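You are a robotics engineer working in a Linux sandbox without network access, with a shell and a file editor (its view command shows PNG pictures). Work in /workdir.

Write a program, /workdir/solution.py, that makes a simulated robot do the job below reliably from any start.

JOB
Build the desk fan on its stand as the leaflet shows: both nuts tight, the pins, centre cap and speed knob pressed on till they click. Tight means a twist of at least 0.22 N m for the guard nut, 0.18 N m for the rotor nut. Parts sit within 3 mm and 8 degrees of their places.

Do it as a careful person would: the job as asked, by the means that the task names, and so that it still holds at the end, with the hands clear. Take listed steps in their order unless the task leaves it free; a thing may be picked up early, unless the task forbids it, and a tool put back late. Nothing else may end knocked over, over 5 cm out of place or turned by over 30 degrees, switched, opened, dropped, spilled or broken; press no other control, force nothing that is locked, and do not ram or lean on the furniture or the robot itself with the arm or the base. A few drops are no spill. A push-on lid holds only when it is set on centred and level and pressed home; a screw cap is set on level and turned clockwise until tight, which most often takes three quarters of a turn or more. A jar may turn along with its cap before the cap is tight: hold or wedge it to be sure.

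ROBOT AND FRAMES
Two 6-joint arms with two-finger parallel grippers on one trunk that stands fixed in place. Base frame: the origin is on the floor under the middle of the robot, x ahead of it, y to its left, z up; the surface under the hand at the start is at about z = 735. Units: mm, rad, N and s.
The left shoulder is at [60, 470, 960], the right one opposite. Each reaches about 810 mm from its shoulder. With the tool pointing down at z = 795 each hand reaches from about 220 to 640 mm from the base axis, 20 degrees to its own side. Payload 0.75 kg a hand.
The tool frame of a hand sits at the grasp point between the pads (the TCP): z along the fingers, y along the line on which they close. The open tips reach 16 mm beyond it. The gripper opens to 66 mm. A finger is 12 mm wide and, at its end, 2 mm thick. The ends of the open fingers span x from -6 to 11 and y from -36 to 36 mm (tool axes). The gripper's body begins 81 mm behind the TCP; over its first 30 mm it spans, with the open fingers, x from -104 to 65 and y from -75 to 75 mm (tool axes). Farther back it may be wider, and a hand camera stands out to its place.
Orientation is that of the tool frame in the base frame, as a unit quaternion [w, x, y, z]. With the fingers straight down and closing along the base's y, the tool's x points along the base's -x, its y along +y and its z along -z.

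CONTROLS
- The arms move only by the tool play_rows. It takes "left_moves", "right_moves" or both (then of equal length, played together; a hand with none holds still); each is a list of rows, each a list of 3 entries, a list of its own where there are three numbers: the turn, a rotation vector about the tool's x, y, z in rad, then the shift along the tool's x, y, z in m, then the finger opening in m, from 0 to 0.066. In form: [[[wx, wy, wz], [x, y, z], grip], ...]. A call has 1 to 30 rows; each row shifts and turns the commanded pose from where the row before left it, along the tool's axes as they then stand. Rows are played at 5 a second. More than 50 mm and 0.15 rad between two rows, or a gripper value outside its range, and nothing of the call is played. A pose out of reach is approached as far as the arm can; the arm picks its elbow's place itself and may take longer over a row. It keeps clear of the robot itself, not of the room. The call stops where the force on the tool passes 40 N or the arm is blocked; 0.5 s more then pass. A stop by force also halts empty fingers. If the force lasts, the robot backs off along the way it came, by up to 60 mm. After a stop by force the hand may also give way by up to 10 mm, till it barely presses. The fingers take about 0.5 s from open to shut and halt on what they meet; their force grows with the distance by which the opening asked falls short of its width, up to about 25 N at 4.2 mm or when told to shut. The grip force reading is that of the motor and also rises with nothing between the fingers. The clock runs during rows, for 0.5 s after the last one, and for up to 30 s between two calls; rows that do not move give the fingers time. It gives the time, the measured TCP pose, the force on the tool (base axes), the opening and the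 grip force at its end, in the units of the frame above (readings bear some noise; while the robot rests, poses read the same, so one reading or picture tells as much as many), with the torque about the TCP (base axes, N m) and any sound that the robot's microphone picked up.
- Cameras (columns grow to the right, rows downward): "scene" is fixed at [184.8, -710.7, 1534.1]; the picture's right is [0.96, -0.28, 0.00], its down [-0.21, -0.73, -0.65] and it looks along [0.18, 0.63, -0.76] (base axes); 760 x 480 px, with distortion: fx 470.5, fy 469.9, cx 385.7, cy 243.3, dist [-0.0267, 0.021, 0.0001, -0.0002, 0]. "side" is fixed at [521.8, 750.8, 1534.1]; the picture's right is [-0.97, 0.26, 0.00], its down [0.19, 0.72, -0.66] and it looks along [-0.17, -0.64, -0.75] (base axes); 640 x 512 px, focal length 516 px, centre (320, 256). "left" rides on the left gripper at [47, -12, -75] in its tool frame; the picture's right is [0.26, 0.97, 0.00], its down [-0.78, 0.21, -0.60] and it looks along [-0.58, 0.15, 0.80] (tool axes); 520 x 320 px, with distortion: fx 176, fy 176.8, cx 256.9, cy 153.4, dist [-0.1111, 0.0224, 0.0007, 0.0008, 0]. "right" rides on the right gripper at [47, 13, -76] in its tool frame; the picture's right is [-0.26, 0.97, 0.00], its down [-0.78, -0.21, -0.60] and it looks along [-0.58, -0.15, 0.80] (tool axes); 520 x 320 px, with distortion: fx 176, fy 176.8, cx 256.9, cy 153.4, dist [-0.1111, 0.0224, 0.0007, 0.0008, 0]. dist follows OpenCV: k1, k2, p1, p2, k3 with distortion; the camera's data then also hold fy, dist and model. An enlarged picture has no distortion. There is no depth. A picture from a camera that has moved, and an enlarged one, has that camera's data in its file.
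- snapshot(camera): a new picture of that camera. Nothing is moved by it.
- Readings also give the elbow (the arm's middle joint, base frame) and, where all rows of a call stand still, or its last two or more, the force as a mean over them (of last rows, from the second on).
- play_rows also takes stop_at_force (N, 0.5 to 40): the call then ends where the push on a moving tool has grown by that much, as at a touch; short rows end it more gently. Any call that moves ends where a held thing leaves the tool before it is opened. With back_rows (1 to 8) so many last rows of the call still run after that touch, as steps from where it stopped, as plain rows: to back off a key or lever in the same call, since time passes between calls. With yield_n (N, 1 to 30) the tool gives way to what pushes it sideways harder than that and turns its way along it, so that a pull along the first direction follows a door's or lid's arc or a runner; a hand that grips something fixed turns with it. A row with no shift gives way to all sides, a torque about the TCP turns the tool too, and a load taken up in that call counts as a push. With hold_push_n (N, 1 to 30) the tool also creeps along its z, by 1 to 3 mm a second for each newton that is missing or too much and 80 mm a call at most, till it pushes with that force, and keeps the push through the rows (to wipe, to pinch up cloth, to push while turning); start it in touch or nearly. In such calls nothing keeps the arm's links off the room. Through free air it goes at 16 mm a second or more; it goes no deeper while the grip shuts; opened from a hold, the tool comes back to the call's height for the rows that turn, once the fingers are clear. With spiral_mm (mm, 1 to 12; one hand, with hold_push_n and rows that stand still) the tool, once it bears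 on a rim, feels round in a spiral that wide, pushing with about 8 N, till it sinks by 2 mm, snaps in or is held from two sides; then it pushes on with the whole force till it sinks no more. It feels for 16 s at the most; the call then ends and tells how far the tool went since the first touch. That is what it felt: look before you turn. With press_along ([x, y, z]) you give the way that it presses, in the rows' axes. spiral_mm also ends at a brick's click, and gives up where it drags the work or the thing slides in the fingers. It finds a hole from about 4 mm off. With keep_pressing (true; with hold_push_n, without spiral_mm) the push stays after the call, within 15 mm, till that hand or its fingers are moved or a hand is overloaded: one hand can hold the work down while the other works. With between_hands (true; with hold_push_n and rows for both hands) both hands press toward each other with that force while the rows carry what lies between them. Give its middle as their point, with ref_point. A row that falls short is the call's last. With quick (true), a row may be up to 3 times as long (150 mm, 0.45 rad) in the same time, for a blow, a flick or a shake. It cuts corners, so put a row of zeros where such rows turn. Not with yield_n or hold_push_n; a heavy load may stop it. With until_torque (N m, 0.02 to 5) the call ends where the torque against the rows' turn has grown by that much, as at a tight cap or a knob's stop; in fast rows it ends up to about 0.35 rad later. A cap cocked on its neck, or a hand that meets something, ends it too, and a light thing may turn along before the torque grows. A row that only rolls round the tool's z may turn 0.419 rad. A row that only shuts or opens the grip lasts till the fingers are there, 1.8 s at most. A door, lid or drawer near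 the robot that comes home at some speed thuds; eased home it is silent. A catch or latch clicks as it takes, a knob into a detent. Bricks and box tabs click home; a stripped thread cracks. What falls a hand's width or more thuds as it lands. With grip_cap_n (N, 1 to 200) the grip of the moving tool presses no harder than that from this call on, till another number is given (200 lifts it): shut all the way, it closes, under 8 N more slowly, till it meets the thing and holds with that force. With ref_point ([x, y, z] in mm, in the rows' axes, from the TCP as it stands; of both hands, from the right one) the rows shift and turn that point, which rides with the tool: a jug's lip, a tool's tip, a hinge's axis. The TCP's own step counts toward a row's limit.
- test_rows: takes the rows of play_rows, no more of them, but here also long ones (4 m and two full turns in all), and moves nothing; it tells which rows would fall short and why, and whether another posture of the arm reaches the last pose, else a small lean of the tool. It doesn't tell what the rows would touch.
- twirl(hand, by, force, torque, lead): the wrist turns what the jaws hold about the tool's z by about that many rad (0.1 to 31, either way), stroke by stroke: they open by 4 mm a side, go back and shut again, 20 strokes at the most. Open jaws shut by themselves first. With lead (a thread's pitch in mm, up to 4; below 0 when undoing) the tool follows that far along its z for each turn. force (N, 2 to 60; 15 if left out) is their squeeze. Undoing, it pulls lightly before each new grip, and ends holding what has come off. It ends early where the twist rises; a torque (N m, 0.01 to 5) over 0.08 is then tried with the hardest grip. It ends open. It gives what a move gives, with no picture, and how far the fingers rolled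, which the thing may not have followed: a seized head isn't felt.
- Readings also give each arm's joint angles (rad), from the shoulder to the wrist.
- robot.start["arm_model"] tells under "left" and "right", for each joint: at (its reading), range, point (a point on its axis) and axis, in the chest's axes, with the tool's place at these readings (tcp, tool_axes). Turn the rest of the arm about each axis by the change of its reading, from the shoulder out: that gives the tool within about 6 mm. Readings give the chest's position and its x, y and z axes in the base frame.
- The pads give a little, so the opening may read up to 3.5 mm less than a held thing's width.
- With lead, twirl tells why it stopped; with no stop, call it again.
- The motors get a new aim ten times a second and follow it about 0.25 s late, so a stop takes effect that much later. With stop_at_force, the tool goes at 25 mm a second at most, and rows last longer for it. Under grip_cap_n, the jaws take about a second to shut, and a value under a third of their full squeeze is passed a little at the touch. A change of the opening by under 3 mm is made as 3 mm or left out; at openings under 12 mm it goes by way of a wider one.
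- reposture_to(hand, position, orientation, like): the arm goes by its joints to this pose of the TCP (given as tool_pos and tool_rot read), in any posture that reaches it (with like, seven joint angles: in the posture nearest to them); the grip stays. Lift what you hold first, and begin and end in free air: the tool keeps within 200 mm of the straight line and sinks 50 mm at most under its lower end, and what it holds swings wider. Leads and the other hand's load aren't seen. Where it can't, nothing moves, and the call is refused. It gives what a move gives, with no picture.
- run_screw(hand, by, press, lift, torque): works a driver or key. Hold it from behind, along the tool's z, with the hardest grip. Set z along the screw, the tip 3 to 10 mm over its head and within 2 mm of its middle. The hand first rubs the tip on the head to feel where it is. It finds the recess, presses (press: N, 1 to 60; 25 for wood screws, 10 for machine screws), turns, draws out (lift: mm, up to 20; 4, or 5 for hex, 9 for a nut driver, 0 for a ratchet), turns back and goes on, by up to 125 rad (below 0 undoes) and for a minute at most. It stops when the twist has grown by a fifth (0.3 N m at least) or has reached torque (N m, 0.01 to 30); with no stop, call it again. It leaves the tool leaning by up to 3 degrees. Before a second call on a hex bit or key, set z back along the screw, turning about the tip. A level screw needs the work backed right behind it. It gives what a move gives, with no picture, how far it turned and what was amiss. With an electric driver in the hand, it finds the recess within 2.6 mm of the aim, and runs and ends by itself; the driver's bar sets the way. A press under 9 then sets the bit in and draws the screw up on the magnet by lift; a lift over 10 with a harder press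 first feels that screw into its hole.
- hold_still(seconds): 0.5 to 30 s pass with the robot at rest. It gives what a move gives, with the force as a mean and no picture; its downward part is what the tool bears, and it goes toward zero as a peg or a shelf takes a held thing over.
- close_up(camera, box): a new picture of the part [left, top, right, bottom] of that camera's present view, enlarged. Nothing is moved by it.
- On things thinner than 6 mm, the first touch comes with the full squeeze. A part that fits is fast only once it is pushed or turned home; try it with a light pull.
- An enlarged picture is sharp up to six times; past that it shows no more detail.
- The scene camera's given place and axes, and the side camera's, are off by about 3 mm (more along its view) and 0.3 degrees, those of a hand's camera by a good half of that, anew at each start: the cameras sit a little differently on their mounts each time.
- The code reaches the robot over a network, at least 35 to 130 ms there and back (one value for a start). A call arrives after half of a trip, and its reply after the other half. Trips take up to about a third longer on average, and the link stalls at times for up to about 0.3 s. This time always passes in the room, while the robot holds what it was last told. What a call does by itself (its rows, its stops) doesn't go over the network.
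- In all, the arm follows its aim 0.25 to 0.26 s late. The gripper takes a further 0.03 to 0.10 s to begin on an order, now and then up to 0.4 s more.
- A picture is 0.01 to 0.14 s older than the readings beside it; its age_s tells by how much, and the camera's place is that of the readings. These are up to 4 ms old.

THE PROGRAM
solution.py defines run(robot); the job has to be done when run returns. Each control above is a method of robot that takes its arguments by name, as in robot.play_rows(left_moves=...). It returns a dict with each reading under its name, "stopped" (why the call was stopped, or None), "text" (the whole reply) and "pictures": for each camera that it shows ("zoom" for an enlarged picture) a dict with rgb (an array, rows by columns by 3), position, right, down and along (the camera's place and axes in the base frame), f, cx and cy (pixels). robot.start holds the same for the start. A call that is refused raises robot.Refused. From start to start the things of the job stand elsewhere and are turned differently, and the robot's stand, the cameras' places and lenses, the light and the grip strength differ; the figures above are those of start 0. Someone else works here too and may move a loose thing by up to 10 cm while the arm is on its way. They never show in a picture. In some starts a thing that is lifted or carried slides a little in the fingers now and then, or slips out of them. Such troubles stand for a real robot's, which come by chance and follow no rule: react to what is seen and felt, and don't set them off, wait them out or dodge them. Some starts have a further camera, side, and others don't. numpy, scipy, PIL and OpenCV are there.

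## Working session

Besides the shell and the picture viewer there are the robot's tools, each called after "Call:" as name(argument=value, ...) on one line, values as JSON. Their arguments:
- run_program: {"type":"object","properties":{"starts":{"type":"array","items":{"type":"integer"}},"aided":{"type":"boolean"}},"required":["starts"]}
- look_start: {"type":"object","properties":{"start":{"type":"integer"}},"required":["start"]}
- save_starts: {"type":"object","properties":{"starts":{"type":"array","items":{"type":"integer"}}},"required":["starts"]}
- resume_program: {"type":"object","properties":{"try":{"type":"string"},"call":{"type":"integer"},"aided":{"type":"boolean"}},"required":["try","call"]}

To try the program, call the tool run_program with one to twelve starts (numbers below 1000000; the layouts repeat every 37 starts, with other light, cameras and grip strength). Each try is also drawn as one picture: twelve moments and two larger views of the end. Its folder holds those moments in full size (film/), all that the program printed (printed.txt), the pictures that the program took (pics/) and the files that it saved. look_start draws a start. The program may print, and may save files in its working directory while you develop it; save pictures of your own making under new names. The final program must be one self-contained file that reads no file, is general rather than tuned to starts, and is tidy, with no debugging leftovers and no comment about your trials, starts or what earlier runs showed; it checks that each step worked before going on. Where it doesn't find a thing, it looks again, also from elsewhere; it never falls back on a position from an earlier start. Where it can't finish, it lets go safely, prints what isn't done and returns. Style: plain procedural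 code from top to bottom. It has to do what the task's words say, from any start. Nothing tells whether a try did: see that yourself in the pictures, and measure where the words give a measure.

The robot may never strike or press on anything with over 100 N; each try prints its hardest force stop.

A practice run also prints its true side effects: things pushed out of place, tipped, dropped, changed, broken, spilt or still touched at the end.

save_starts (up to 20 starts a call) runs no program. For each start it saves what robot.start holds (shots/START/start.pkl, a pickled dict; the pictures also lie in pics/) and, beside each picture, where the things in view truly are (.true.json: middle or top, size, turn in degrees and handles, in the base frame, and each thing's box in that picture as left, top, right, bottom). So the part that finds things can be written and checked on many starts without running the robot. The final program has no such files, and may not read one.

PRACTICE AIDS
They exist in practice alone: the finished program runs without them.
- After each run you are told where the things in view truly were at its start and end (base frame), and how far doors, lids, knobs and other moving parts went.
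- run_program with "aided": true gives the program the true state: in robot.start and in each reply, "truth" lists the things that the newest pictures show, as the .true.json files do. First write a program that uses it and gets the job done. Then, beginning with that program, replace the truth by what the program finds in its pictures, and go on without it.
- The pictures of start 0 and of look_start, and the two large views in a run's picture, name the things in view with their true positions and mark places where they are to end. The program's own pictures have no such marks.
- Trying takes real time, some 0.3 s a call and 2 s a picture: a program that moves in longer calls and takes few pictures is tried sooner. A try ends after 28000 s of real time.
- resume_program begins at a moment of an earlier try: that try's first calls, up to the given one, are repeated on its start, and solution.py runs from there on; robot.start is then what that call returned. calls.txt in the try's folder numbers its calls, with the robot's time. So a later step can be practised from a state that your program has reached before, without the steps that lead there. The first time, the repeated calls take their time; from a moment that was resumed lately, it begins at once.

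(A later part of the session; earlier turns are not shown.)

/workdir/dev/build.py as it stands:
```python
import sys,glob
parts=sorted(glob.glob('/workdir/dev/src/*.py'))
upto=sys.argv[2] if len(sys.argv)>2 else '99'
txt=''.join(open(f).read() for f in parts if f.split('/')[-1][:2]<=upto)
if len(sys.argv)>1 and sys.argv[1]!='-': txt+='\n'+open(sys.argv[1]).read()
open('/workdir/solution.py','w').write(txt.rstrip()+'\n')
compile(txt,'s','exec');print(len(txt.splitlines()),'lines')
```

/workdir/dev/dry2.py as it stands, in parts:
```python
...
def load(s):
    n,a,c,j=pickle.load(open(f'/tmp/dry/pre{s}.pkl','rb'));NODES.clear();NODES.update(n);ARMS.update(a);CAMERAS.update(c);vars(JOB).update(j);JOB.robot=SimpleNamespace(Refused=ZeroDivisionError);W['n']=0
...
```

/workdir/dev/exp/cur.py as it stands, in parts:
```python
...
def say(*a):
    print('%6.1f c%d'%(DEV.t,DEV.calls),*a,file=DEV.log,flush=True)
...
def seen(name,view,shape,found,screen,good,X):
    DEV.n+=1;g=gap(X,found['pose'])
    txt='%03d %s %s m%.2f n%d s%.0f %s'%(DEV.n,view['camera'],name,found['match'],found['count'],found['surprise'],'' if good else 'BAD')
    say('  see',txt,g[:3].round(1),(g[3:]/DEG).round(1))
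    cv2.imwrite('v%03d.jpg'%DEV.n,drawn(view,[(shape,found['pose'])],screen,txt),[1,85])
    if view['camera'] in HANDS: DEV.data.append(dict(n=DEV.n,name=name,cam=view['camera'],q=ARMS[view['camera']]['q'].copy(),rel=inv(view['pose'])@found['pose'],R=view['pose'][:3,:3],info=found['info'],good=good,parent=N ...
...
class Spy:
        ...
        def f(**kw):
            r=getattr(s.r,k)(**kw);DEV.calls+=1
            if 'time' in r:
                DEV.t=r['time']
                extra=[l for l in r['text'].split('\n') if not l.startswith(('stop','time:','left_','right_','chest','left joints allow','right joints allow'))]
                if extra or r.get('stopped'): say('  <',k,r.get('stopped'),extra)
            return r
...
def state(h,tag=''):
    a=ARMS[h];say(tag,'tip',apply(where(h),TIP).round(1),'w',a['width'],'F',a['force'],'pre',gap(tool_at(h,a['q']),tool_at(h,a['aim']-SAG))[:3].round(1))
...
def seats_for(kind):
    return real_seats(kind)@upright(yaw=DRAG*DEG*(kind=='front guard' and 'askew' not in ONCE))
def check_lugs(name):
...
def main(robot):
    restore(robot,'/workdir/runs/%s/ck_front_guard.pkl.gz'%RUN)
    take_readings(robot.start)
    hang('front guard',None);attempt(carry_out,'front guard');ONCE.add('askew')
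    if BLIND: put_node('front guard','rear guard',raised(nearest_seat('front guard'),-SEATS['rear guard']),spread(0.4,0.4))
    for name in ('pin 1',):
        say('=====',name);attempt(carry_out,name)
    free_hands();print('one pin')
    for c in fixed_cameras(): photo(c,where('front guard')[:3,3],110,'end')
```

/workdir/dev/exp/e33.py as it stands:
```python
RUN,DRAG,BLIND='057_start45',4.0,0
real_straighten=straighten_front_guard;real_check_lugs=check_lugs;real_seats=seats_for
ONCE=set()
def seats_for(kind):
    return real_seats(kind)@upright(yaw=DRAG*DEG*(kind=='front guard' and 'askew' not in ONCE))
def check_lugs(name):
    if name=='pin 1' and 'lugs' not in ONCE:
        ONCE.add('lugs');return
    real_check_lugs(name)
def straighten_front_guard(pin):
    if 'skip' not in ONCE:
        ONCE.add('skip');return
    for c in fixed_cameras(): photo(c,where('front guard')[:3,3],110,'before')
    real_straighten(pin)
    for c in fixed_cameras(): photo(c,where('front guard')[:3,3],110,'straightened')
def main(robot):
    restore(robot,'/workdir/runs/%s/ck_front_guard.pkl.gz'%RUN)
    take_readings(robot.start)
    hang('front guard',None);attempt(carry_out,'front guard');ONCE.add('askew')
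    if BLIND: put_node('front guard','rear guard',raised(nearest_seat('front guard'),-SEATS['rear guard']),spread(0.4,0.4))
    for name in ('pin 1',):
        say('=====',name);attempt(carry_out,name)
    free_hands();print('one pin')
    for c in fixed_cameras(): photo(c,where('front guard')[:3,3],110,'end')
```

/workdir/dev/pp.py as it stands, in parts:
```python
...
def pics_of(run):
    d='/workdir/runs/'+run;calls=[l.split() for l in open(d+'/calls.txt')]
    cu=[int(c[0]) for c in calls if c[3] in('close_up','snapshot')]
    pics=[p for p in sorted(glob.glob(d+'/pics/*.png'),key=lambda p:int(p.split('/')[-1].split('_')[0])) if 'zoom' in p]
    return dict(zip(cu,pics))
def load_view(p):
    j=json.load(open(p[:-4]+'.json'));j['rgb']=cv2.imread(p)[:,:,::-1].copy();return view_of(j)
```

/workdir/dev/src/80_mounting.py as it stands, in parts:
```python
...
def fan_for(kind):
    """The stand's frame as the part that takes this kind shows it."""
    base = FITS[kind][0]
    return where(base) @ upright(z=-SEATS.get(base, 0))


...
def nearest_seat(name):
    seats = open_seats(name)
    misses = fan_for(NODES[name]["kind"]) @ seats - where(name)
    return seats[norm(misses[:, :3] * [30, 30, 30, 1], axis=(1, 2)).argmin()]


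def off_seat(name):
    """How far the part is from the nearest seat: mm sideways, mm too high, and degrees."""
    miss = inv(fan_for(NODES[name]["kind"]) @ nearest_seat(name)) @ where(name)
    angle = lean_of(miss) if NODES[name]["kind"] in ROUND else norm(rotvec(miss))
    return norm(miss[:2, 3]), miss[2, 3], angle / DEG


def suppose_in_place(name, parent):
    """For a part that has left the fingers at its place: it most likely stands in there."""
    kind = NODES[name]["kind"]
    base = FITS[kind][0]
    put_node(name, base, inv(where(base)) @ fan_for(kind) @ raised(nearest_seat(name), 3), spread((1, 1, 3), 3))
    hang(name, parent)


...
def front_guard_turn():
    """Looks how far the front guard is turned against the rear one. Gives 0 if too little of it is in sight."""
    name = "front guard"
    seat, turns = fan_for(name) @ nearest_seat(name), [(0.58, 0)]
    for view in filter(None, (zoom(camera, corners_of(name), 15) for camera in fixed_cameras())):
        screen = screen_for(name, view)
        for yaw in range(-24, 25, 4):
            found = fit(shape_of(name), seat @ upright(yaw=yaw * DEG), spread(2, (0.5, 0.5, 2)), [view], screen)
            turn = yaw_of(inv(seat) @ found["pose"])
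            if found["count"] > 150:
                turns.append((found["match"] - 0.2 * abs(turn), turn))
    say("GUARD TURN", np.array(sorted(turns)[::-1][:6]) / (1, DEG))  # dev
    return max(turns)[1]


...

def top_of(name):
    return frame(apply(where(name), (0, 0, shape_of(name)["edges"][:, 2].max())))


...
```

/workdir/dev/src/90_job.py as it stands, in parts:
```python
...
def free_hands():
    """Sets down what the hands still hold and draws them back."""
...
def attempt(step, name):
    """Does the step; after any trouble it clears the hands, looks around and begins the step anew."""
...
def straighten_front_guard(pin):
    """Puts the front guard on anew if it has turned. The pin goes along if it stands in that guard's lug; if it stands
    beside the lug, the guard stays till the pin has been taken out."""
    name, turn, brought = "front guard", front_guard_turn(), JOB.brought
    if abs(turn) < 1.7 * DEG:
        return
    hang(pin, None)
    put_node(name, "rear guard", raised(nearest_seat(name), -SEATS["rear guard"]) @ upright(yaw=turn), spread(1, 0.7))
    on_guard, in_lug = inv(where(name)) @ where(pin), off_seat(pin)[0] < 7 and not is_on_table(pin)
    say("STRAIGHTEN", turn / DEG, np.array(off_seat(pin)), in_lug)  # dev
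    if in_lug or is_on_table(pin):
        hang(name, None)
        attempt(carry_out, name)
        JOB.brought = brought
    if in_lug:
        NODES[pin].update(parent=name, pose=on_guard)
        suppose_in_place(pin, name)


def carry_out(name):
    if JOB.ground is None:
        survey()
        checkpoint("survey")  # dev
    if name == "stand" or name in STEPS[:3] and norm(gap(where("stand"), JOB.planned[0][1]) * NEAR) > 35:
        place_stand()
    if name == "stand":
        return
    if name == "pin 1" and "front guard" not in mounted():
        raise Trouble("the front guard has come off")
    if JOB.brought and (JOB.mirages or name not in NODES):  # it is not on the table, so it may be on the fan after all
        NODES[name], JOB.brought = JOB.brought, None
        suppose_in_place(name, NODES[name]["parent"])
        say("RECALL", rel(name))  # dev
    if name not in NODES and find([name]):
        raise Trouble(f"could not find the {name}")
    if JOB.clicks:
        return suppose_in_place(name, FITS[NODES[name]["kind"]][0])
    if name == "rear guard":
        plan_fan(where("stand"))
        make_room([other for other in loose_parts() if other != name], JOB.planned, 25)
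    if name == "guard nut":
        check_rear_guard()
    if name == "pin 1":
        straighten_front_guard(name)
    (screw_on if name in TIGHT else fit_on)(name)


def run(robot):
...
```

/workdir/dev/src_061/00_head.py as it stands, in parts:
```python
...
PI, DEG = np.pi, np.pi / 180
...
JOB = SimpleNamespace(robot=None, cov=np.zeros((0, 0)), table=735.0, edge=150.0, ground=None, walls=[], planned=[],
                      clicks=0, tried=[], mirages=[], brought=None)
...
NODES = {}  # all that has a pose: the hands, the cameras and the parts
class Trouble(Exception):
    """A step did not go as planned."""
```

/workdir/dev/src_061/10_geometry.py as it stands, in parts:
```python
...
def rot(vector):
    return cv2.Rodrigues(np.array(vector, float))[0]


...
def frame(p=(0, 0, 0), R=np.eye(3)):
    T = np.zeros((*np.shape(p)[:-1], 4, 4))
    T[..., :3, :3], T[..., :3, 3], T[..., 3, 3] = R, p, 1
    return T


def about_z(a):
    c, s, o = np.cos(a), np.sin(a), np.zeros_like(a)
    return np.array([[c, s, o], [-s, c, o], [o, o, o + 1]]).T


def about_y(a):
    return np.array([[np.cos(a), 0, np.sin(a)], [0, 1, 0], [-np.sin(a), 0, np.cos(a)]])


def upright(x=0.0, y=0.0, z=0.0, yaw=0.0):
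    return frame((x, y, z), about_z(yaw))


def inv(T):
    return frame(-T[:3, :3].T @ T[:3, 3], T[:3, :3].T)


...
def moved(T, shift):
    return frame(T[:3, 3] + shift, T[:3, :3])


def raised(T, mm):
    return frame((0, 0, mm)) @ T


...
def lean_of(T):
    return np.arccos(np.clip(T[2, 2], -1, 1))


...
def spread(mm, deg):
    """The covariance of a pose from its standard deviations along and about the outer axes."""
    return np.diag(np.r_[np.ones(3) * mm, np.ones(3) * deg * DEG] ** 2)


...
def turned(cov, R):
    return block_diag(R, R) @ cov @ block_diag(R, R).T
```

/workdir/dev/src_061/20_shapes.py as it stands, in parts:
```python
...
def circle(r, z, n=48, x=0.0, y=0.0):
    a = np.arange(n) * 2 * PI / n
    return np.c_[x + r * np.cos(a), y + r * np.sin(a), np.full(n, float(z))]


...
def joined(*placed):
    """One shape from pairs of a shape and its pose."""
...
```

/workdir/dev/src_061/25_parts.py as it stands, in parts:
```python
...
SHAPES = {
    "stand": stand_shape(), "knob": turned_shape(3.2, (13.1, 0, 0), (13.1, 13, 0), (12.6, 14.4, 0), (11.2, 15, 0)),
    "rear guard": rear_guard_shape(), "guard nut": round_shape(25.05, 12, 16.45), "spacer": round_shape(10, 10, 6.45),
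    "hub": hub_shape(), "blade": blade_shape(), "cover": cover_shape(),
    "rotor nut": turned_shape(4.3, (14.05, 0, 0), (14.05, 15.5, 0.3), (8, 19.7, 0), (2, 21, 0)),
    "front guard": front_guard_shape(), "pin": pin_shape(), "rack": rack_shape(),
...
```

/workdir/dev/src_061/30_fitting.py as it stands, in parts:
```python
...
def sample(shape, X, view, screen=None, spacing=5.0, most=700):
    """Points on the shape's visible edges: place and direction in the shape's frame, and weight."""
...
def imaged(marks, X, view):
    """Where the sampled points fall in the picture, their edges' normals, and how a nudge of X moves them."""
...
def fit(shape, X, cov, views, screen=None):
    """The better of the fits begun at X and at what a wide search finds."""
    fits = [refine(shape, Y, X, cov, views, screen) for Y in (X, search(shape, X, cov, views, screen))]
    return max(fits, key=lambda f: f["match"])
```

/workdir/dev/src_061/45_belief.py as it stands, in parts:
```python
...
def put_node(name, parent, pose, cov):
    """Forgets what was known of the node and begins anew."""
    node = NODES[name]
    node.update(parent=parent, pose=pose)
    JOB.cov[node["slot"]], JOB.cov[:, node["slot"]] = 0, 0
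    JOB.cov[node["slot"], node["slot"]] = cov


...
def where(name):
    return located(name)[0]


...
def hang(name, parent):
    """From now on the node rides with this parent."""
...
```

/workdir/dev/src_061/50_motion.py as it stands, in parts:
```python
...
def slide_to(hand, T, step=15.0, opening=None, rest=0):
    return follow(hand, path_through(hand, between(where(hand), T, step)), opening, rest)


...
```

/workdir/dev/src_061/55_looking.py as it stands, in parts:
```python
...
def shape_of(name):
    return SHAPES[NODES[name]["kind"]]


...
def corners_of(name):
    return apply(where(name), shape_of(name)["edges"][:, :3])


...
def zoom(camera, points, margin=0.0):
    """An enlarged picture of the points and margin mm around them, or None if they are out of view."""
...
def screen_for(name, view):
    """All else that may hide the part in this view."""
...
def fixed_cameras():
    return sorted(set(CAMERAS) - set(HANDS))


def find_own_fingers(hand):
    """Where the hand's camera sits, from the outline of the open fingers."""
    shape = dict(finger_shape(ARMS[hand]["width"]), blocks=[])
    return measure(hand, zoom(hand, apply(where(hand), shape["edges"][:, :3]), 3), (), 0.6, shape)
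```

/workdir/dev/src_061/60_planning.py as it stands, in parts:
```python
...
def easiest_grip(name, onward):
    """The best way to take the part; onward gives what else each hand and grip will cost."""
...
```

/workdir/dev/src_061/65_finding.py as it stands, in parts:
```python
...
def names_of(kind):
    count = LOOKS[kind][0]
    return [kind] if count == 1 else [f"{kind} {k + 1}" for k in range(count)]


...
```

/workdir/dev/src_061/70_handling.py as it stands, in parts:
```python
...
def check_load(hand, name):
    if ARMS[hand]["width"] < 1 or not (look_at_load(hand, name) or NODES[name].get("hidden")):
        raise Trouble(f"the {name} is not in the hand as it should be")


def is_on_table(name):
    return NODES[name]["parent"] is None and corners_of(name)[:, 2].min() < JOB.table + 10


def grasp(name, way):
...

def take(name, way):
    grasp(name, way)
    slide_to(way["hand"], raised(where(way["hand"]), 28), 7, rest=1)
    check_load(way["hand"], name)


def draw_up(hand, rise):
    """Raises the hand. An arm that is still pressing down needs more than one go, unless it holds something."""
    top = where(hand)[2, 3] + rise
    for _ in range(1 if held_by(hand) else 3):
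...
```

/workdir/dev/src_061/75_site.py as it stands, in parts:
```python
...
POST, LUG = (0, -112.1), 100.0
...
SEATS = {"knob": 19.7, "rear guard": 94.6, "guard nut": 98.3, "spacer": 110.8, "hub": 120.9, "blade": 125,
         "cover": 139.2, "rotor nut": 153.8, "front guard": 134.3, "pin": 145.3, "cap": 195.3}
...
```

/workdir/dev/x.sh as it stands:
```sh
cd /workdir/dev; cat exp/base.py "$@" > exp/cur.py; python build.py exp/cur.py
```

View /workdir/view/a.png

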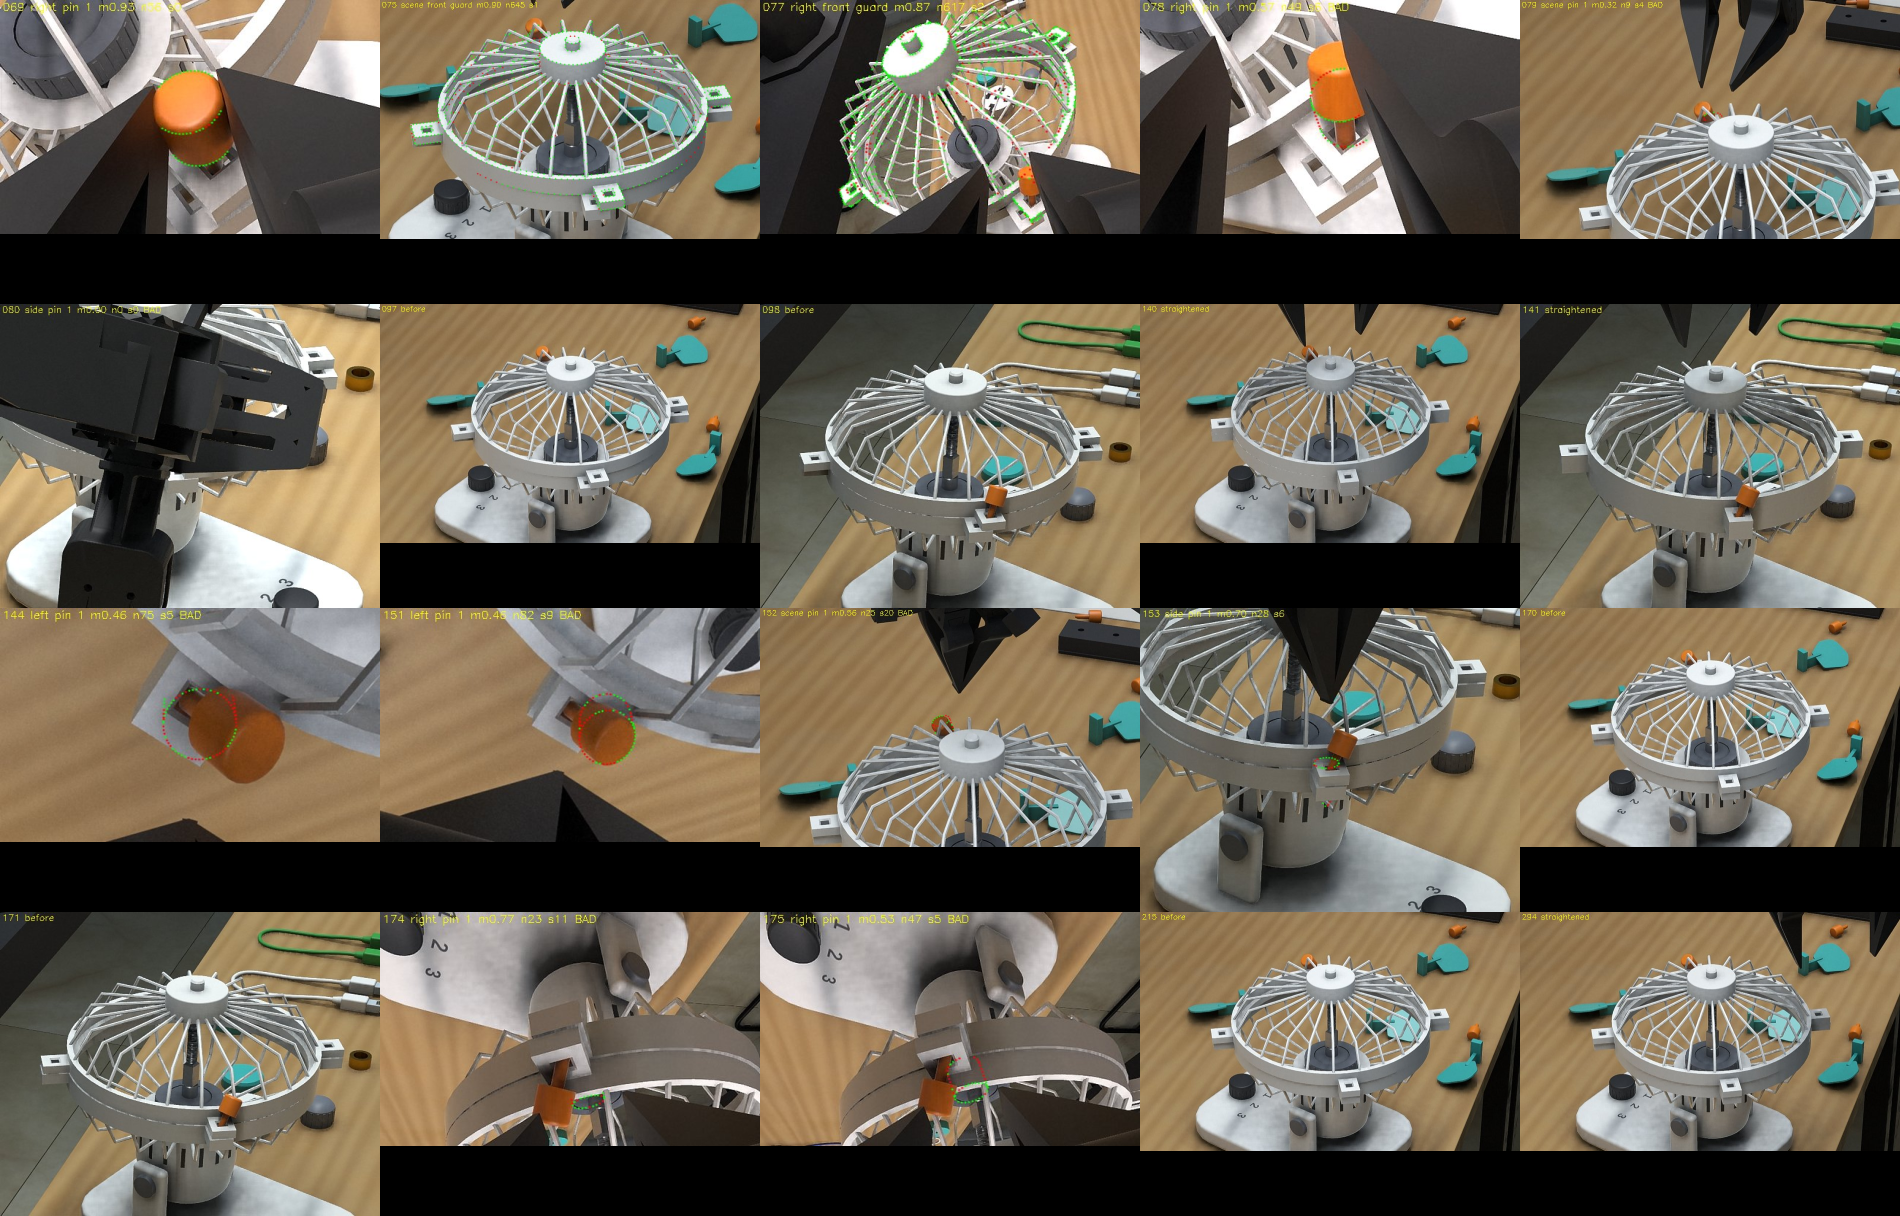

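```bash
cd /workdir && export OMP_NUM_THREADS=1 && sed -n 1,80p dev/src/10_geometry.py; cat > /tmp/p.py <<'EOF'
exec(open('/workdir/dev/pp.py').read())
import pickle
run='064_start45';d='/workdir/runs/'+run
pics=[p for p in sorted(glob.glob(d+'/pics/*.png'),key=lambda p:int(p.split('/')[-1].split('_')[0])) if 'zoom' in p]
cu=[int(l.split()[0]) for l in open(d+'/calls.txt') if l.split()[3]=='close_up'];cu=cu[-len(pics):];P=dict(zip(cu,pics));print(cu[0],len(pics))
data={x['n']:x for x in pickle.load(open(d+'/state.pkl','rb'))[0]}
def pic(view,X,screen,txt):
    im=view['rgb'][:,:,::-1].copy();m=sample(SHAPES['pin'],X,view,screen,5.0,900);uv,n,J=imaged(m,X,view)
    for p in uv: cv2.circle(im,tuple(int(v) for v in np.round(p*16)),14,(0,255,0),-1,cv2.LINE_AA,4)
    c=np.int32(uv.mean(0));r=int(max(np.ptp(uv,axis=0).max(),40));im=cv2.resize(cv2.getRectSubPix(im,(2*r,2*r),tuple(map(float,c))),(300,300));cv2.putText(im,txt,(3,16),0,0.55,(0,255,255),2);return im
T=[]
def test(c,G,v):
    scr=joined((SHAPES['front guard'],G),(SHAPES['rear guard'],G@upright(z=SEATS['rear guard']-SEATS['front guard'])))
    holes=[G@upright(z=8,yaw=PI/4+k*PI/2)@upright(LUG) for k in range(4)]
    hole=min(holes,key=lambda H:norm(H[:2,3]-(456,41)))
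    poses=[hole@upright(z=7.5)]+[hole@upright(yaw=k*PI/6)@frame((0,0,0),rot((lean*DEG,0,0)))@upright(z=10) for k in range(12) for lean in (10,20,30)]
    t=time.time();F=[fit(SHAPES['pin'],X,spread(1.2,4),[v],scr) for X in poses]
    F.sort(key=lambda f:-(f['match']-0.5)*min(f['count'],120))
    print(c,'%.1fs'%(time.time()-t),['m%.2f n%d %s lean %d'%(f['match'],f['count'],(inv(hole)@f['pose'])[:3,3].round(1),lean_of(f['pose'])/DEG) for f in F[:2]+[f for f in F if norm((f['pose']-F[0]['pose'])[:3,3])>4][:1]])
    T.append(pic(v,F[0]['pose'],scr,'c%d m%.2f n%d'%(c,F[0]['match'],F[0]['count'])))
for n,c in ((77,690),(143,787),(150,800)):
    v=load_view(P[c]);test(c,v['pose']@data[n]['rel'],v)
for cg,c in ((687,691),(797,801),(798,802),(716,716),(715,715)):
    v=load_view(P[cg]);G=max((fit(SHAPES['front guard'],upright(411,131,735+134.3,a*DEG),spread(5,(0.4,0.4,2)),[v]) for a in (-108,-104)),key=lambda f:f['match'])['pose'];test(c,G,load_view(P[c]))
cv2.imwrite('view/a.png',np.vstack([np.hstack(T[:4]),np.hstack(T[4:])]))
EOF
python /tmp/p.py
```

```text
# ---------------------------------------------------------------- poses (4 x 4, mm)

def rot(vector):
    return cv2.Rodrigues(np.array(vector, float))[0]


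def rotvec(R):
    return Rotation.from_matrix(R[:3, :3]).as_rotvec()


def frame(p=(0, 0, 0), R=np.eye(3)):
    T = np.zeros((*np.shape(p)[:-1], 4, 4))
    T[..., :3, :3], T[..., :3, 3], T[..., 3, 3] = R, p, 1
    return T


def about_z(a):
    c, s, o = np.cos(a), np.sin(a), np.zeros_like(a)
    return np.array([[c, s, o], [-s, c, o], [o, o, o + 1]]).T


def about_y(a):
    return np.array([[np.cos(a), 0, np.sin(a)], [0, 1, 0], [-np.sin(a), 0, np.cos(a)]])


def upright(x=0.0, y=0.0, z=0.0, yaw=0.0):
    return frame((x, y, z), about_z(yaw))


def inv(T):
    return frame(-T[:3, :3].T @ T[:3, 3], T[:3, :3].T)


def apply(T, points):
    return np.asarray(points, float) @ T[:3, :3].T + T[:3, 3]


def moved(T, shift):
    return frame(T[:3, 3] + shift, T[:3, :3])


def raised(T, mm):
    return frame((0, 0, mm)) @ T


def nudged(T, step):
    """T shifted by step[:3] and turned about its own origin by step[3:], both in the outer axes."""
    return frame(T[:3, 3] + step[:3], rot(step[3:]) @ T[:3, :3])


def gap(A, B):
    """The step that nudges A to B."""
    return np.r_[B[:3, 3] - A[:3, 3], rotvec(B[:3, :3] @ A[:3, :3].T)]


def unit(v):
    return v / np.maximum(norm(v, axis=-1, keepdims=True), 1e-9)


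def wrap(angle, period=2 * PI):
    return (angle + period / 2) % period - period / 2


def yaw_of(T):
    return np.arctan2(T[1, 0] - T[0, 1], T[0, 0] + T[1, 1])


def lean_of(T):
    return np.arccos(np.clip(T[2, 2], -1, 1))


def righting(v):
    """The rotation vector that makes the direction v point up."""
    return unit(np.cross(v, (0, 0, 1)) + (0, 1e-6, 0)) * np.arccos(np.clip(unit(v)[2], -1, 1))


def spread(mm, deg):
    """The covariance of a pose from its standard deviations along and about the outer axes."""
    return np.diag(np.r_[np.ones(3) * mm, np.ones(3) * deg * DEG] ** 2)

567 446
690 1.0s ['m0.65 n96 [-3.5  2.8  8.3] lean 28', 'm0.64 n96 [-3.6  2.9  8. ] lean 28', 'm0.46 n93 [ 4.9 -5.2  7.3] lean 28']
787 1.2s ['m0.84 n101 [-2.2  4.1  6.8] lean 33', 'm0.82 n100 [-2.3  4.1  6.9] lean 33', 'm0.49 n100 [-4.5  1.5  9.3] lean 21']
800 0.9s ['m0.89 n66 [-2.1  4.1  6.6] lean 35', 'm0.84 n65 [-2.2  4.2  6.5] lean 33', 'm0.46 n69 [-4.5  0.7  9. ] lean 22']
691 0.6s ['m0.92 n25 [-3.1  2.6  8.2] lean 27', 'm0.91 n24 [-1.9  2.1  6.7] lean 21', 'm0.54 n27 [0.4 1.7 5.9] lean 28']
801 0.6s ['m0.96 n24 [-2.8  3.9  7.4] lean 27', 'm0.88 n26 [-3.   3.6  7.9] lean 30', 'm0.43 n33 [2.7 3.9 5.4] lean 34']
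802 0.7s ['m0.85 n49 [-3.6  4.2  8.1] lean 31', 'm0.84 n50 [-1.7  3.6  9.4] lean 31', 'm0.67 n50 [0.3 2.7 9.6] lean 18']
716 0.7s ['m0.87 n40 [-2.7  2.9  9.5] lean 26', 'm0.83 n41 [-2.2  2.7  9.9] lean 24', 'm0.66 n41 [ 0.8  1.6 11.3] lean 11']
715 0.6s ['m0.99 n20 [-3.1  2.6  8.2] lean 28', 'm0.94 n19 [-2.8  2.5  7.6] lean 23', 'm0.41 n19 [0.9 2.2 6.7] lean 28']
```

View /workdir/view/a.png

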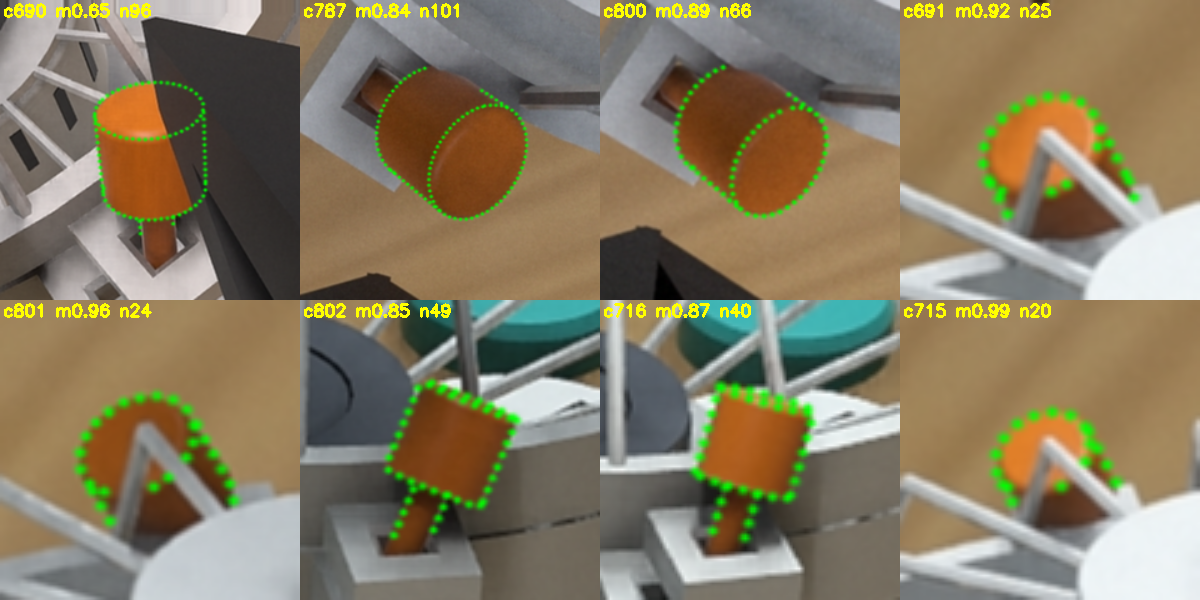

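```bash
cd /workdir && python - <<'EOF'
import sys
sys.path.insert(0,'/workdir/dev'); from ed import *
sub('80','''def top_of(name):''','''def search_lug(name):
    """A pin that has not reached the lower lug may lean in the upper one, to any side. Looks for it there."""
    hole = raised(fan_for("pin") @ nearest_seat(name), -3)
    poses = [hole @ frame(R=about_z(turn * PI / 6) @ about_y(lean * DEG)) @ upright(z=10)
             for turn in range(12) for lean in (10, 20, 30)]
    for view in fixed_views(name):
        screen = screen_for(name, view)
        fits = [fit(shape_of(name), X, spread(1.2, 4), [view], screen) for X in (where(name), raised(hole, 7), *poses)]
        worth = np.array([(found["match"] - 0.5) * found["count"] for found in fits])
        best = fits[worth.argmax()]
        say("LUG", view["camera"], worth[0], worth.max(), (inv(hole) @ best["pose"])[:3, 3], lean_of(best["pose"]) / DEG)  # dev
        seen(name, dict(view), shape_of(name), best, screen, True, where(name))  # dev
        if best["match"] > 0.75 and worth.max() > max(1.6 * worth[0], 7):
            put_node(name, "front guard", inv(where("front guard")) @ best["pose"], spread(1.5, 5))
            return hang(name, None)


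def top_of(name):''')
sub('80','''    for view in filter(None, (zoom(camera, corners_of(name), 15) for camera in fixed_cameras())):
''','''    for view in fixed_views(name):
''')
sub('55','''def find_own_fingers(hand):''','''def fixed_views(name):
    """Enlarged pictures of the part and what is near it, from the fixed cameras that have it in view."""
    return filter(None, (zoom(camera, corners_of(name), 15) for camera in fixed_cameras()))


def find_own_fingers(hand):''')
sub('90','''        straighten_front_guard(name)
''','''        straighten_front_guard(name)
    if name in names_of("pin") and not is_on_table(name):
        search_lug(name)
''')
sub('90','''        JOB.brought = brought
    if in_lug:
        NODES[pin].update(parent=name, pose=on_guard)
        suppose_in_place(pin, name)
''','''        JOB.brought = brought
    if in_lug:
        put_node(pin, name, on_guard, spread(1.5, 5))
        hang(pin, None)
        free_hands()
''')
fun('70','take','''
def take(name, way):
    hand = way["hand"]
    grasp(name, way)
    if NODES[name]["kind"] == "pin" and lean_of(where(name)) < 45 * DEG:  # it has to leave its lug lengthwise
        slide_to(hand, moved(where(hand), 9 * where(name)[:3, 2]), 3)
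    slide_to(hand, raised(where(hand), 28), 7, rest=1)
    check_load(hand, name)
''')
EOF
dev/x.sh exp/e33.py
```

```text
2714 lines
```

Call:
resume_program(try="057_start45", call=567)

```text
start 45: the program ran to its end; ended at 856 s after 389 calls; force stops 0; side effects: none; picture: runs/065_start45/film.png
truly, at the start (base frame, mm): fan stand middle [601.0, 117.0, 818.0], turned 82.0 degrees; rear guard middle [611.0, 362.0, 757.0], turned -179.0 degrees; brass spacer middle [491.0, 425.0, 740.0], turned -102.0 degrees; rotor hub middle [418.0, 283.0, 744.0], turned -119.0 degrees; fan blade middle [319.0, -33.0, 748.0], turned 82.0 degrees; fan blade middle [609.0, -68.0, 748.0], turned 32.0 degrees; fan blade middle [392.0, -243.0, 748.0], turned -126.0 degrees; fan blade middle [408.0, -90.0, 748.0], turned -160.0 degrees; hub cover middle [364.0, 469.0, 742.0], turned -10.0 degrees; front guard middle [631.0, -227.0, 768.0], turned -87.0 degrees; guard nut middle [434.0, 176.0, 741.0], turned -67.0 degrees; rotor nut middle [338.0, 148.0, 745.0], turned 122.0 degrees; guard pin middle [478.0, -443.0, 742.0], turned -161.0 degrees; guard pin middle [489.0, -246.0, 742.0], turned 147.0 degrees; guard pin middle [323.0, -112.0, 742.0], turned 91.0 degrees; guard pin middle [394.0, -330.0, 742.0], turned 59.0 degrees
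truly, at the end (base frame, mm): fan stand middle [444.0, 120.0, 818.0], turned 72.0 degrees; rear guard middle [412.0, 130.0, 852.0], turned 162.0 degrees; brass spacer middle [491.0, 425.0, 740.0], turned -102.0 degrees; rotor hub middle [418.0, 283.0, 744.0], turned -119.0 degrees; fan blade middle [319.0, -33.0, 748.0], turned 82.0 degrees; fan blade middle [609.0, -68.0, 748.0], turned 32.0 degrees; fan blade middle [392.0, -243.0, 748.0], turned -126.0 degrees; fan blade middle [408.0, -90.0, 748.0], turned -160.0 degrees; hub cover middle [364.0, 469.0, 742.0], turned -10.0 degrees; front guard middle [411.0, 130.0, 904.0], turned -108.0 degrees; guard nut middle [411.0, 131.0, 839.0], turned -60.0 degrees; rotor nut middle [476.0, 315.0, 745.0], turned 145.0 degrees; guard pin middle [478.0, -443.0, 742.0], turned -161.0 degrees; guard pin middle [365.0, 218.0, 880.0], turned -111.0 degrees; guard pin middle [323.0, -112.0, 742.0], turned 91.0 degrees; guard pin middle [394.0, -330.0, 742.0], turned 59.0 degrees
one pin
```

```bash
cd /workdir && grep -v "  see" runs/065_start45/log.txt | cut -c1-170 | grep -v "^ \[\|photo" 
```

```text
 537.9 c567 PLAN front guard left cost 0.78 True [404. 128. 870.] tilt [0. 0.]
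 554.6 c576 grip front guard 42.0 [-0.56 -0.15  0.31]
 570.9 c610 lined up False front guard rel [  0.78  -1.65 141.64] [  0.5  -0.  -85.9]
 572.6 c611 pushed front guard rel [ -0.5    0.1  134.22] [  0.1   0.3 -85.8]
 572.6 c614 load front guard rel [ -0.55  -0.16 134.25] [ -0.1   0.2 -85.8] [ 0.61 -0.02  0.22]
 580.5 c634 DONE front guard rel [ -1.56  -0.67 134.14] [ -0.    0.1 -86.1] [ 0.85 -0.13  0.06] [True, True, True]
 580.5 c634 ===== pin 1
 580.5 c634 PLAN pin 1 right cost 3.19 True [456.  42. 885.] tilt [28. 63.]
 601.5 c641 grip pin 1 11.2 [-0.88 -1.39 -0.43]
 617.7 c674 lined up True pin 1 rel [-67.23 -75.6  161.29] [   0.8    0.5 -161. ]
 619.3 c675 pushed pin 1 rel [-67.49 -77.63 155.1 ] [   0.1   -0.5 -161.1]
 619.3 c678 load pin 1 rel [-67.4  -77.08 155.18] [  -0.    -0.4 -161.2] [1.06 9.93 0.3 ]
 621.3 c679 down pin 1 rel [-66.1  -76.96 151.61] [   0.7   -1.  -161.1]
 622.6 c680 bear 7 [ 2.1  1.3 10.5] [ 0.09 -0.84 -0.25]
 637.4 c681   < play_rows stopped in row 5 (right hand): it sank and bears again, or is held from two sides; the commanded pose is now the measured one ['the right tool w
 637.4 c681 spiral pin 1 rel [-73.52 -80.04 148.18] [  -1.6   -1.9 -157.5]
 640.6 c693 DONE pin 1 rel [-70.7  -77.57 149.64] [  35.3   -4.5 -158.9] [ 3.99  4.43 25.04] [True, True, False]
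 640.6 c693 TROUBLE the pin 1 does not sit right
 653.8 c715 GONE []
 653.8 c719 GUARD TURN [[0.89 4.62]
 653.8 c719 STRAIGHTEN 4.621327832755718 [ 5.36  4.27 25.05] True
 653.8 c719 PLAN front guard left cost 0.78 True [404. 128. 870.] tilt [0. 0.]
 667.9 c726 grip front guard 42.0 [ 0.15  0.3  -0.39]
 679.8 c755 lined up True front guard rel [ -1.05  -0.46 141.71] [ -0.1  -0.1 -89.8]
 681.6 c756 pushed front guard rel [ -1.61  -1.34 134.32] [ -0.    0.3 -90. ]
 681.6 c759 load front guard rel [ -1.68  -1.33 134.37] [  0.    0.3 -90. ] [1.11 0.09 0.26]
 683.8 c761   < play_rows None ['heard: thud']
 690.3 c780 DONE front guard rel [ -1.35  -1.12 134.16] [ -0.    0.1 -89.9] [ 0.72 -0.11  0.06] [True, True, True]
 701.8 c789 LUG scene -11.986941036189636 -4.776833413003169 [-4.47  2.19  8.23] 30.613006962925315
 701.8 c790 LUG side -4.453343223738525 2.1636618097113547 [5.99 0.11 7.05] 33.193608982423825
 701.8 c790 PLAN pin 1 left cost 0.85 True [316.  81. 885.] tilt [14. 28.]
 707.4 c793 TROUBLE the pin 1 is not where it was
 716.8 c815 GONE ['pin 1']
 716.8 c829 GUARD TURN [[0.9  0.07]
 716.8 c831 PLAN approach right cost 0.76 0.0
 728.0 c833 SEARCH pin 1 right old m0.24 n61 best m0.98 n59 [-1.56  3.62  5.18] lean 179
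 728.0 c833 TURN pin 1 left [-0.  0. -1.] 58.00000000000031
 740.0 c841 grip pin 1 11.5 [ 1.12 -0.28  0.68]
 750.9 c846 lowered [-1.44 -1.04 -2.32]
 754.5 c850 PLAN approach left cost 0.29 15.000000000000018
 759.2 c852 SEARCH pin 1 left old m0.94 n62 best m0.94 n62 [-0.18 -0.67 -0.88] lean 90
 759.2 c853 PLAN pin 1 left cost 5.65 False [551. 360. 741.] tilt [28. 29.]
 777.0 c860 grip pin 1 11.2 [0.19 0.07 1.3 ]
 783.0 c866 lowered [ 1.38 -0.94 -0.24]
 786.7 c870 PLAN pin 1 left cost 3.05 True [358. 216. 884.] tilt [28. 62.]
 796.0 c873 SEARCH pin 1 left old m0.81 n68 best m0.81 n68 [ 0.43  0.94 -1.08] lean 90
 801.3 c878 grip pin 1 11.5 [ 1.06 -0.87  1.38]
 812.9 c904 GUARD TURN [[0.87 0.09]
 820.0 c909 lined up True pin 1 rel [ 69.21  69.35 161.96] [-0.   0.1 44.9]
 821.8 c910 pushed pin 1 rel [ 70.55  68.61 152.89] [-0.  -0.2 45.4]
 821.8 c913 load pin 1 rel [ 69.79  69.12 152.74] [-0.1 -0.1 45.8] [0.74 7.66 0.24]
 823.6 c914 down pin 1 rel [ 69.06  68.31 148.52] [-0.3  0.8 45.4]
 824.7 c915 bear 7 [-1.7  0.4 14.3] [-0.23  0.02 -0.51]
 828.4 c927 DONE pin 1 rel [ 68.54  69.2  147.87] [ 0.8 -0.4 45.5] [0.99 2.79 0.81] [True, False, False]
 828.4 c929 GUARD TURN [[ 0.85 -0.17]
 828.4 c929 PLAN approach left cost 0.01 0.0
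 841.0 c935 down [-0.22 -0.25  0.68]
 842.0 c936 bear 7 [-1.  -0.8 10.7] [0.56 0.7  0.6 ]
 843.1 c937   < play_rows None ['heard: snap']
 843.1 c937 bear 11 [ 3.6 -1.7 11.5] [-0.97  0.22 -3.06]
 845.6 c948 DONE pin 1 rel [ 69.08  70.07 144.92] [ 0.3 -0.4 45.2] [ 0.62 -0.18  0.48] [True, True, False]
 855.8 c956 end; real 539
```

```bash
cd /workdir && python - <<'EOF'
import sys
sys.path.insert(0,'/workdir/dev'); from ed import *
fun('90','straighten_front_guard','''
def straighten_front_guard(pin):
    """Puts the front guard on anew if it has turned. If the pin is on the fan, it has to go back to the table first."""
    name, turn = "front guard", front_guard_turn()
    if abs(turn) < 1.7 * DEG:
        return
    hang(pin, None)
    put_node(name, "rear guard", raised(nearest_seat(name), -SEATS["rear guard"]) @ upright(yaw=turn), spread(1, 0.7))
    say("STRAIGHTEN", turn / DEG, np.array(off_seat(pin)))  # dev
    if not is_on_table(pin):
        search_lug(pin)
        take(pin, easiest_grip(pin, lambda grips: 0))
        raise Trouble(f"the {name} has turned")
    hang(name, None)
    attempt(carry_out, name)
    JOB.brought = None
''')
EOF
dev/x.sh exp/e33.py
```

```text
2711 lines
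```

Call:
resume_program(try="057_start45", call=567)

```text
start 45: the program ran to its end; ended at 846 s after 383 calls; force stops 0; side effects: none; picture: runs/066_start45/film.png
truly, at the start (base frame, mm): fan stand middle [601.0, 117.0, 818.0], turned 82.0 degrees; rear guard middle [611.0, 362.0, 757.0], turned -179.0 degrees; brass spacer middle [491.0, 425.0, 740.0], turned -102.0 degrees; rotor hub middle [418.0, 283.0, 744.0], turned -119.0 degrees; fan blade middle [319.0, -33.0, 748.0], turned 82.0 degrees; fan blade middle [609.0, -68.0, 748.0], turned 32.0 degrees; fan blade middle [392.0, -243.0, 748.0], turned -126.0 degrees; fan blade middle [408.0, -90.0, 748.0], turned -160.0 degrees; hub cover middle [364.0, 469.0, 742.0], turned -10.0 degrees; front guard middle [631.0, -227.0, 768.0], turned -87.0 degrees; guard nut middle [434.0, 176.0, 741.0], turned -67.0 degrees; rotor nut middle [338.0, 148.0, 745.0], turned 122.0 degrees; guard pin middle [478.0, -443.0, 742.0], turned -161.0 degrees; guard pin middle [489.0, -246.0, 742.0], turned 147.0 degrees; guard pin middle [323.0, -112.0, 742.0], turned 91.0 degrees; guard pin middle [394.0, -330.0, 742.0], turned 59.0 degrees
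truly, at the end (base frame, mm): fan stand middle [446.0, 109.0, 818.0], turned 67.0 degrees; rear guard middle [414.0, 121.0, 852.0], turned 157.0 degrees; brass spacer middle [491.0, 425.0, 740.0], turned -102.0 degrees; rotor hub middle [418.0, 283.0, 744.0], turned -119.0 degrees; fan blade middle [319.0, -33.0, 748.0], turned 82.0 degrees; fan blade middle [609.0, -68.0, 748.0], turned 32.0 degrees; fan blade middle [392.0, -243.0, 748.0], turned -126.0 degrees; fan blade middle [408.0, -90.0, 748.0], turned -160.0 degrees; hub cover middle [364.0, 469.0, 742.0], turned -10.0 degrees; front guard middle [414.0, 122.0, 904.0], turned -113.0 degrees; guard nut middle [413.0, 122.0, 839.0], turned -65.0 degrees; rotor nut middle [476.0, 315.0, 745.0], turned 145.0 degrees; guard pin middle [478.0, -443.0, 742.0], turned -161.0 degrees; guard pin middle [452.0, 29.0, 880.0], turned -85.0 degrees; guard pin middle [323.0, -112.0, 742.0], turned 91.0 degrees; guard pin middle [394.0, -330.0, 742.0], turned 59.0 degrees
one pin
```

```bash
cd /workdir && grep -v "  see" runs/066_start45/log.txt | cut -c1-150 | grep -v "^ \[\|photo\|lined\|pushed\| load " 
```

```text
 537.9 c567 PLAN front guard left cost 0.78 True [404. 128. 870.] tilt [0. 0.]
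 554.3 c576 grip front guard 42.0 [-0.28  0.18 -0.33]
 580.6 c635 DONE front guard rel [ -0.54  -1.03 134.13] [ -0.    0.1 -85.9] [ 0.34 -0.13  0.11] [True, True, True]
 580.6 c635 ===== pin 1
 580.6 c635 PLAN pin 1 right cost 3.19 True [457.  43. 885.] tilt [28. 63.]
 598.9 c639 SEARCH pin 1 right old m0.83 n70 best m0.86 n69 [ 0.56 -0.56 -0.86] lean 89
 603.5 c643 grip pin 1 11.2 [-0.82 -0.91 -0.71]
 621.3 c678 down pin 1 rel [-64.68 -76.88 151.58] [   1.     0.1 -161.2]
 622.7 c679 bear 7 [ 1.9  2.  12.7] [-0.15 -0.1  -0.26]
 639.5 c680   < play_rows None ['the right tool went since the first touch: [-1.4, -3.3, -1.0]']
 641.7 c681 spiral pin 1 rel [-73.45 -79.83 143.99] [  -2.5   -0.2 -158.9]
 645.0 c684 LOW -13.797920245985438
 646.0 c694 DONE pin 1 rel [-61.7  -80.59 143.63] [  -7.6   -2.2 -161.4] [ 5.83 -1.61  5.5 ] [True, False, False]
 646.0 c694 TROUBLE the pin 1 does not sit right
 659.2 c716 GONE []
 659.2 c720 GUARD TURN [[0.87 7.52]
 659.2 c720 STRAIGHTEN 7.524770115373019 [ 0.53 -1.74  5.48]
 659.2 c721 LUG scene 5.301316403697942 6.789401206400059 [-4.23 -0.29  5.47] 12.902375532011703
 659.2 c722 LUG side 16.456274271714122 19.95344800749364 [1.33 1.58 4.14] 0.45750820609230497
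 676.9 c731 grip pin 1 11.2 [ 0.43 -0.44  0.69]
 679.8 c734 TROUBLE the front guard has turned
 693.3 c742 lowered [ 1.13  0.63 -1.43]
 704.4 c767 GONE ['pin 1']
 704.4 c791 GUARD TURN [[0.88 8.62]
 704.4 c791 STRAIGHTEN 8.619152395412423 [ 164.22 -139.69   90.12]
 704.4 c791 PLAN front guard left cost 0.78 True [407. 121. 870.] tilt [0. 0.]
 724.7 c799 grip front guard 42.0 [-0.15  0.57  0.66]
 743.8 c836 down front guard rel [ -0.77  -1.45 134.49] [ -0.2   0.1 -90.3]
 752.0 c857 DONE front guard rel [  0.13  -0.09 134.16] [ -0.    0.1 -90.4] [ 1.09 -0.1   0.41] [True, True, True]
 752.0 c859 PLAN approach right cost 0.71 0.0
 762.4 c862 SEARCH pin 1 right old m0.32 n63 best m0.91 n59 [ 1.21 -6.13  4.83] lean 179
 762.4 c862 TURN pin 1 right [-0.  0. -1.] 77.00000000000132
 772.0 c869 grip pin 1 11.2 [ 0.69 -0.53 -0.15]
 780.6 c874 lowered [ 1.74  0.86 -0.31]
 784.3 c878 PLAN approach right cost 0.01 0.0
 787.0 c880 SEARCH pin 1 right old m0.75 n54 best m0.79 n53 [-0.21 -0.05 -0.31] lean 90
 787.0 c881 PLAN pin 1 right cost 2.90 True [446.  30. 885.] tilt [36. 54.]
 797.4 c884 SEARCH pin 1 right old m0.83 n66 best m0.86 n67 [ 0.99 -0.39 -0.89] lean 89
 802.0 c888 grip pin 1 11.5 [-0.36  0.19  0.41]
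 812.2 c914 GUARD TURN [[  0.89  -0.44]
 827.3 c929 down pin 1 rel [-71.1  -70.54 150.3 ] [  0.6  -0.1 -31. ]
 828.9 c930   < play_rows None ['heard: snap']
 828.9 c930 bear 7 [ 0.3  2.4 11.1] [-0.55 -2.5  -6.82]
 833.1 c942 DONE pin 1 rel [-71.79 -71.   144.13] [ -1.5   1.3 -30.8] [ 0.94 -1.08  1.99] [True, False, False]
 846.2 c950 end; real 515
```

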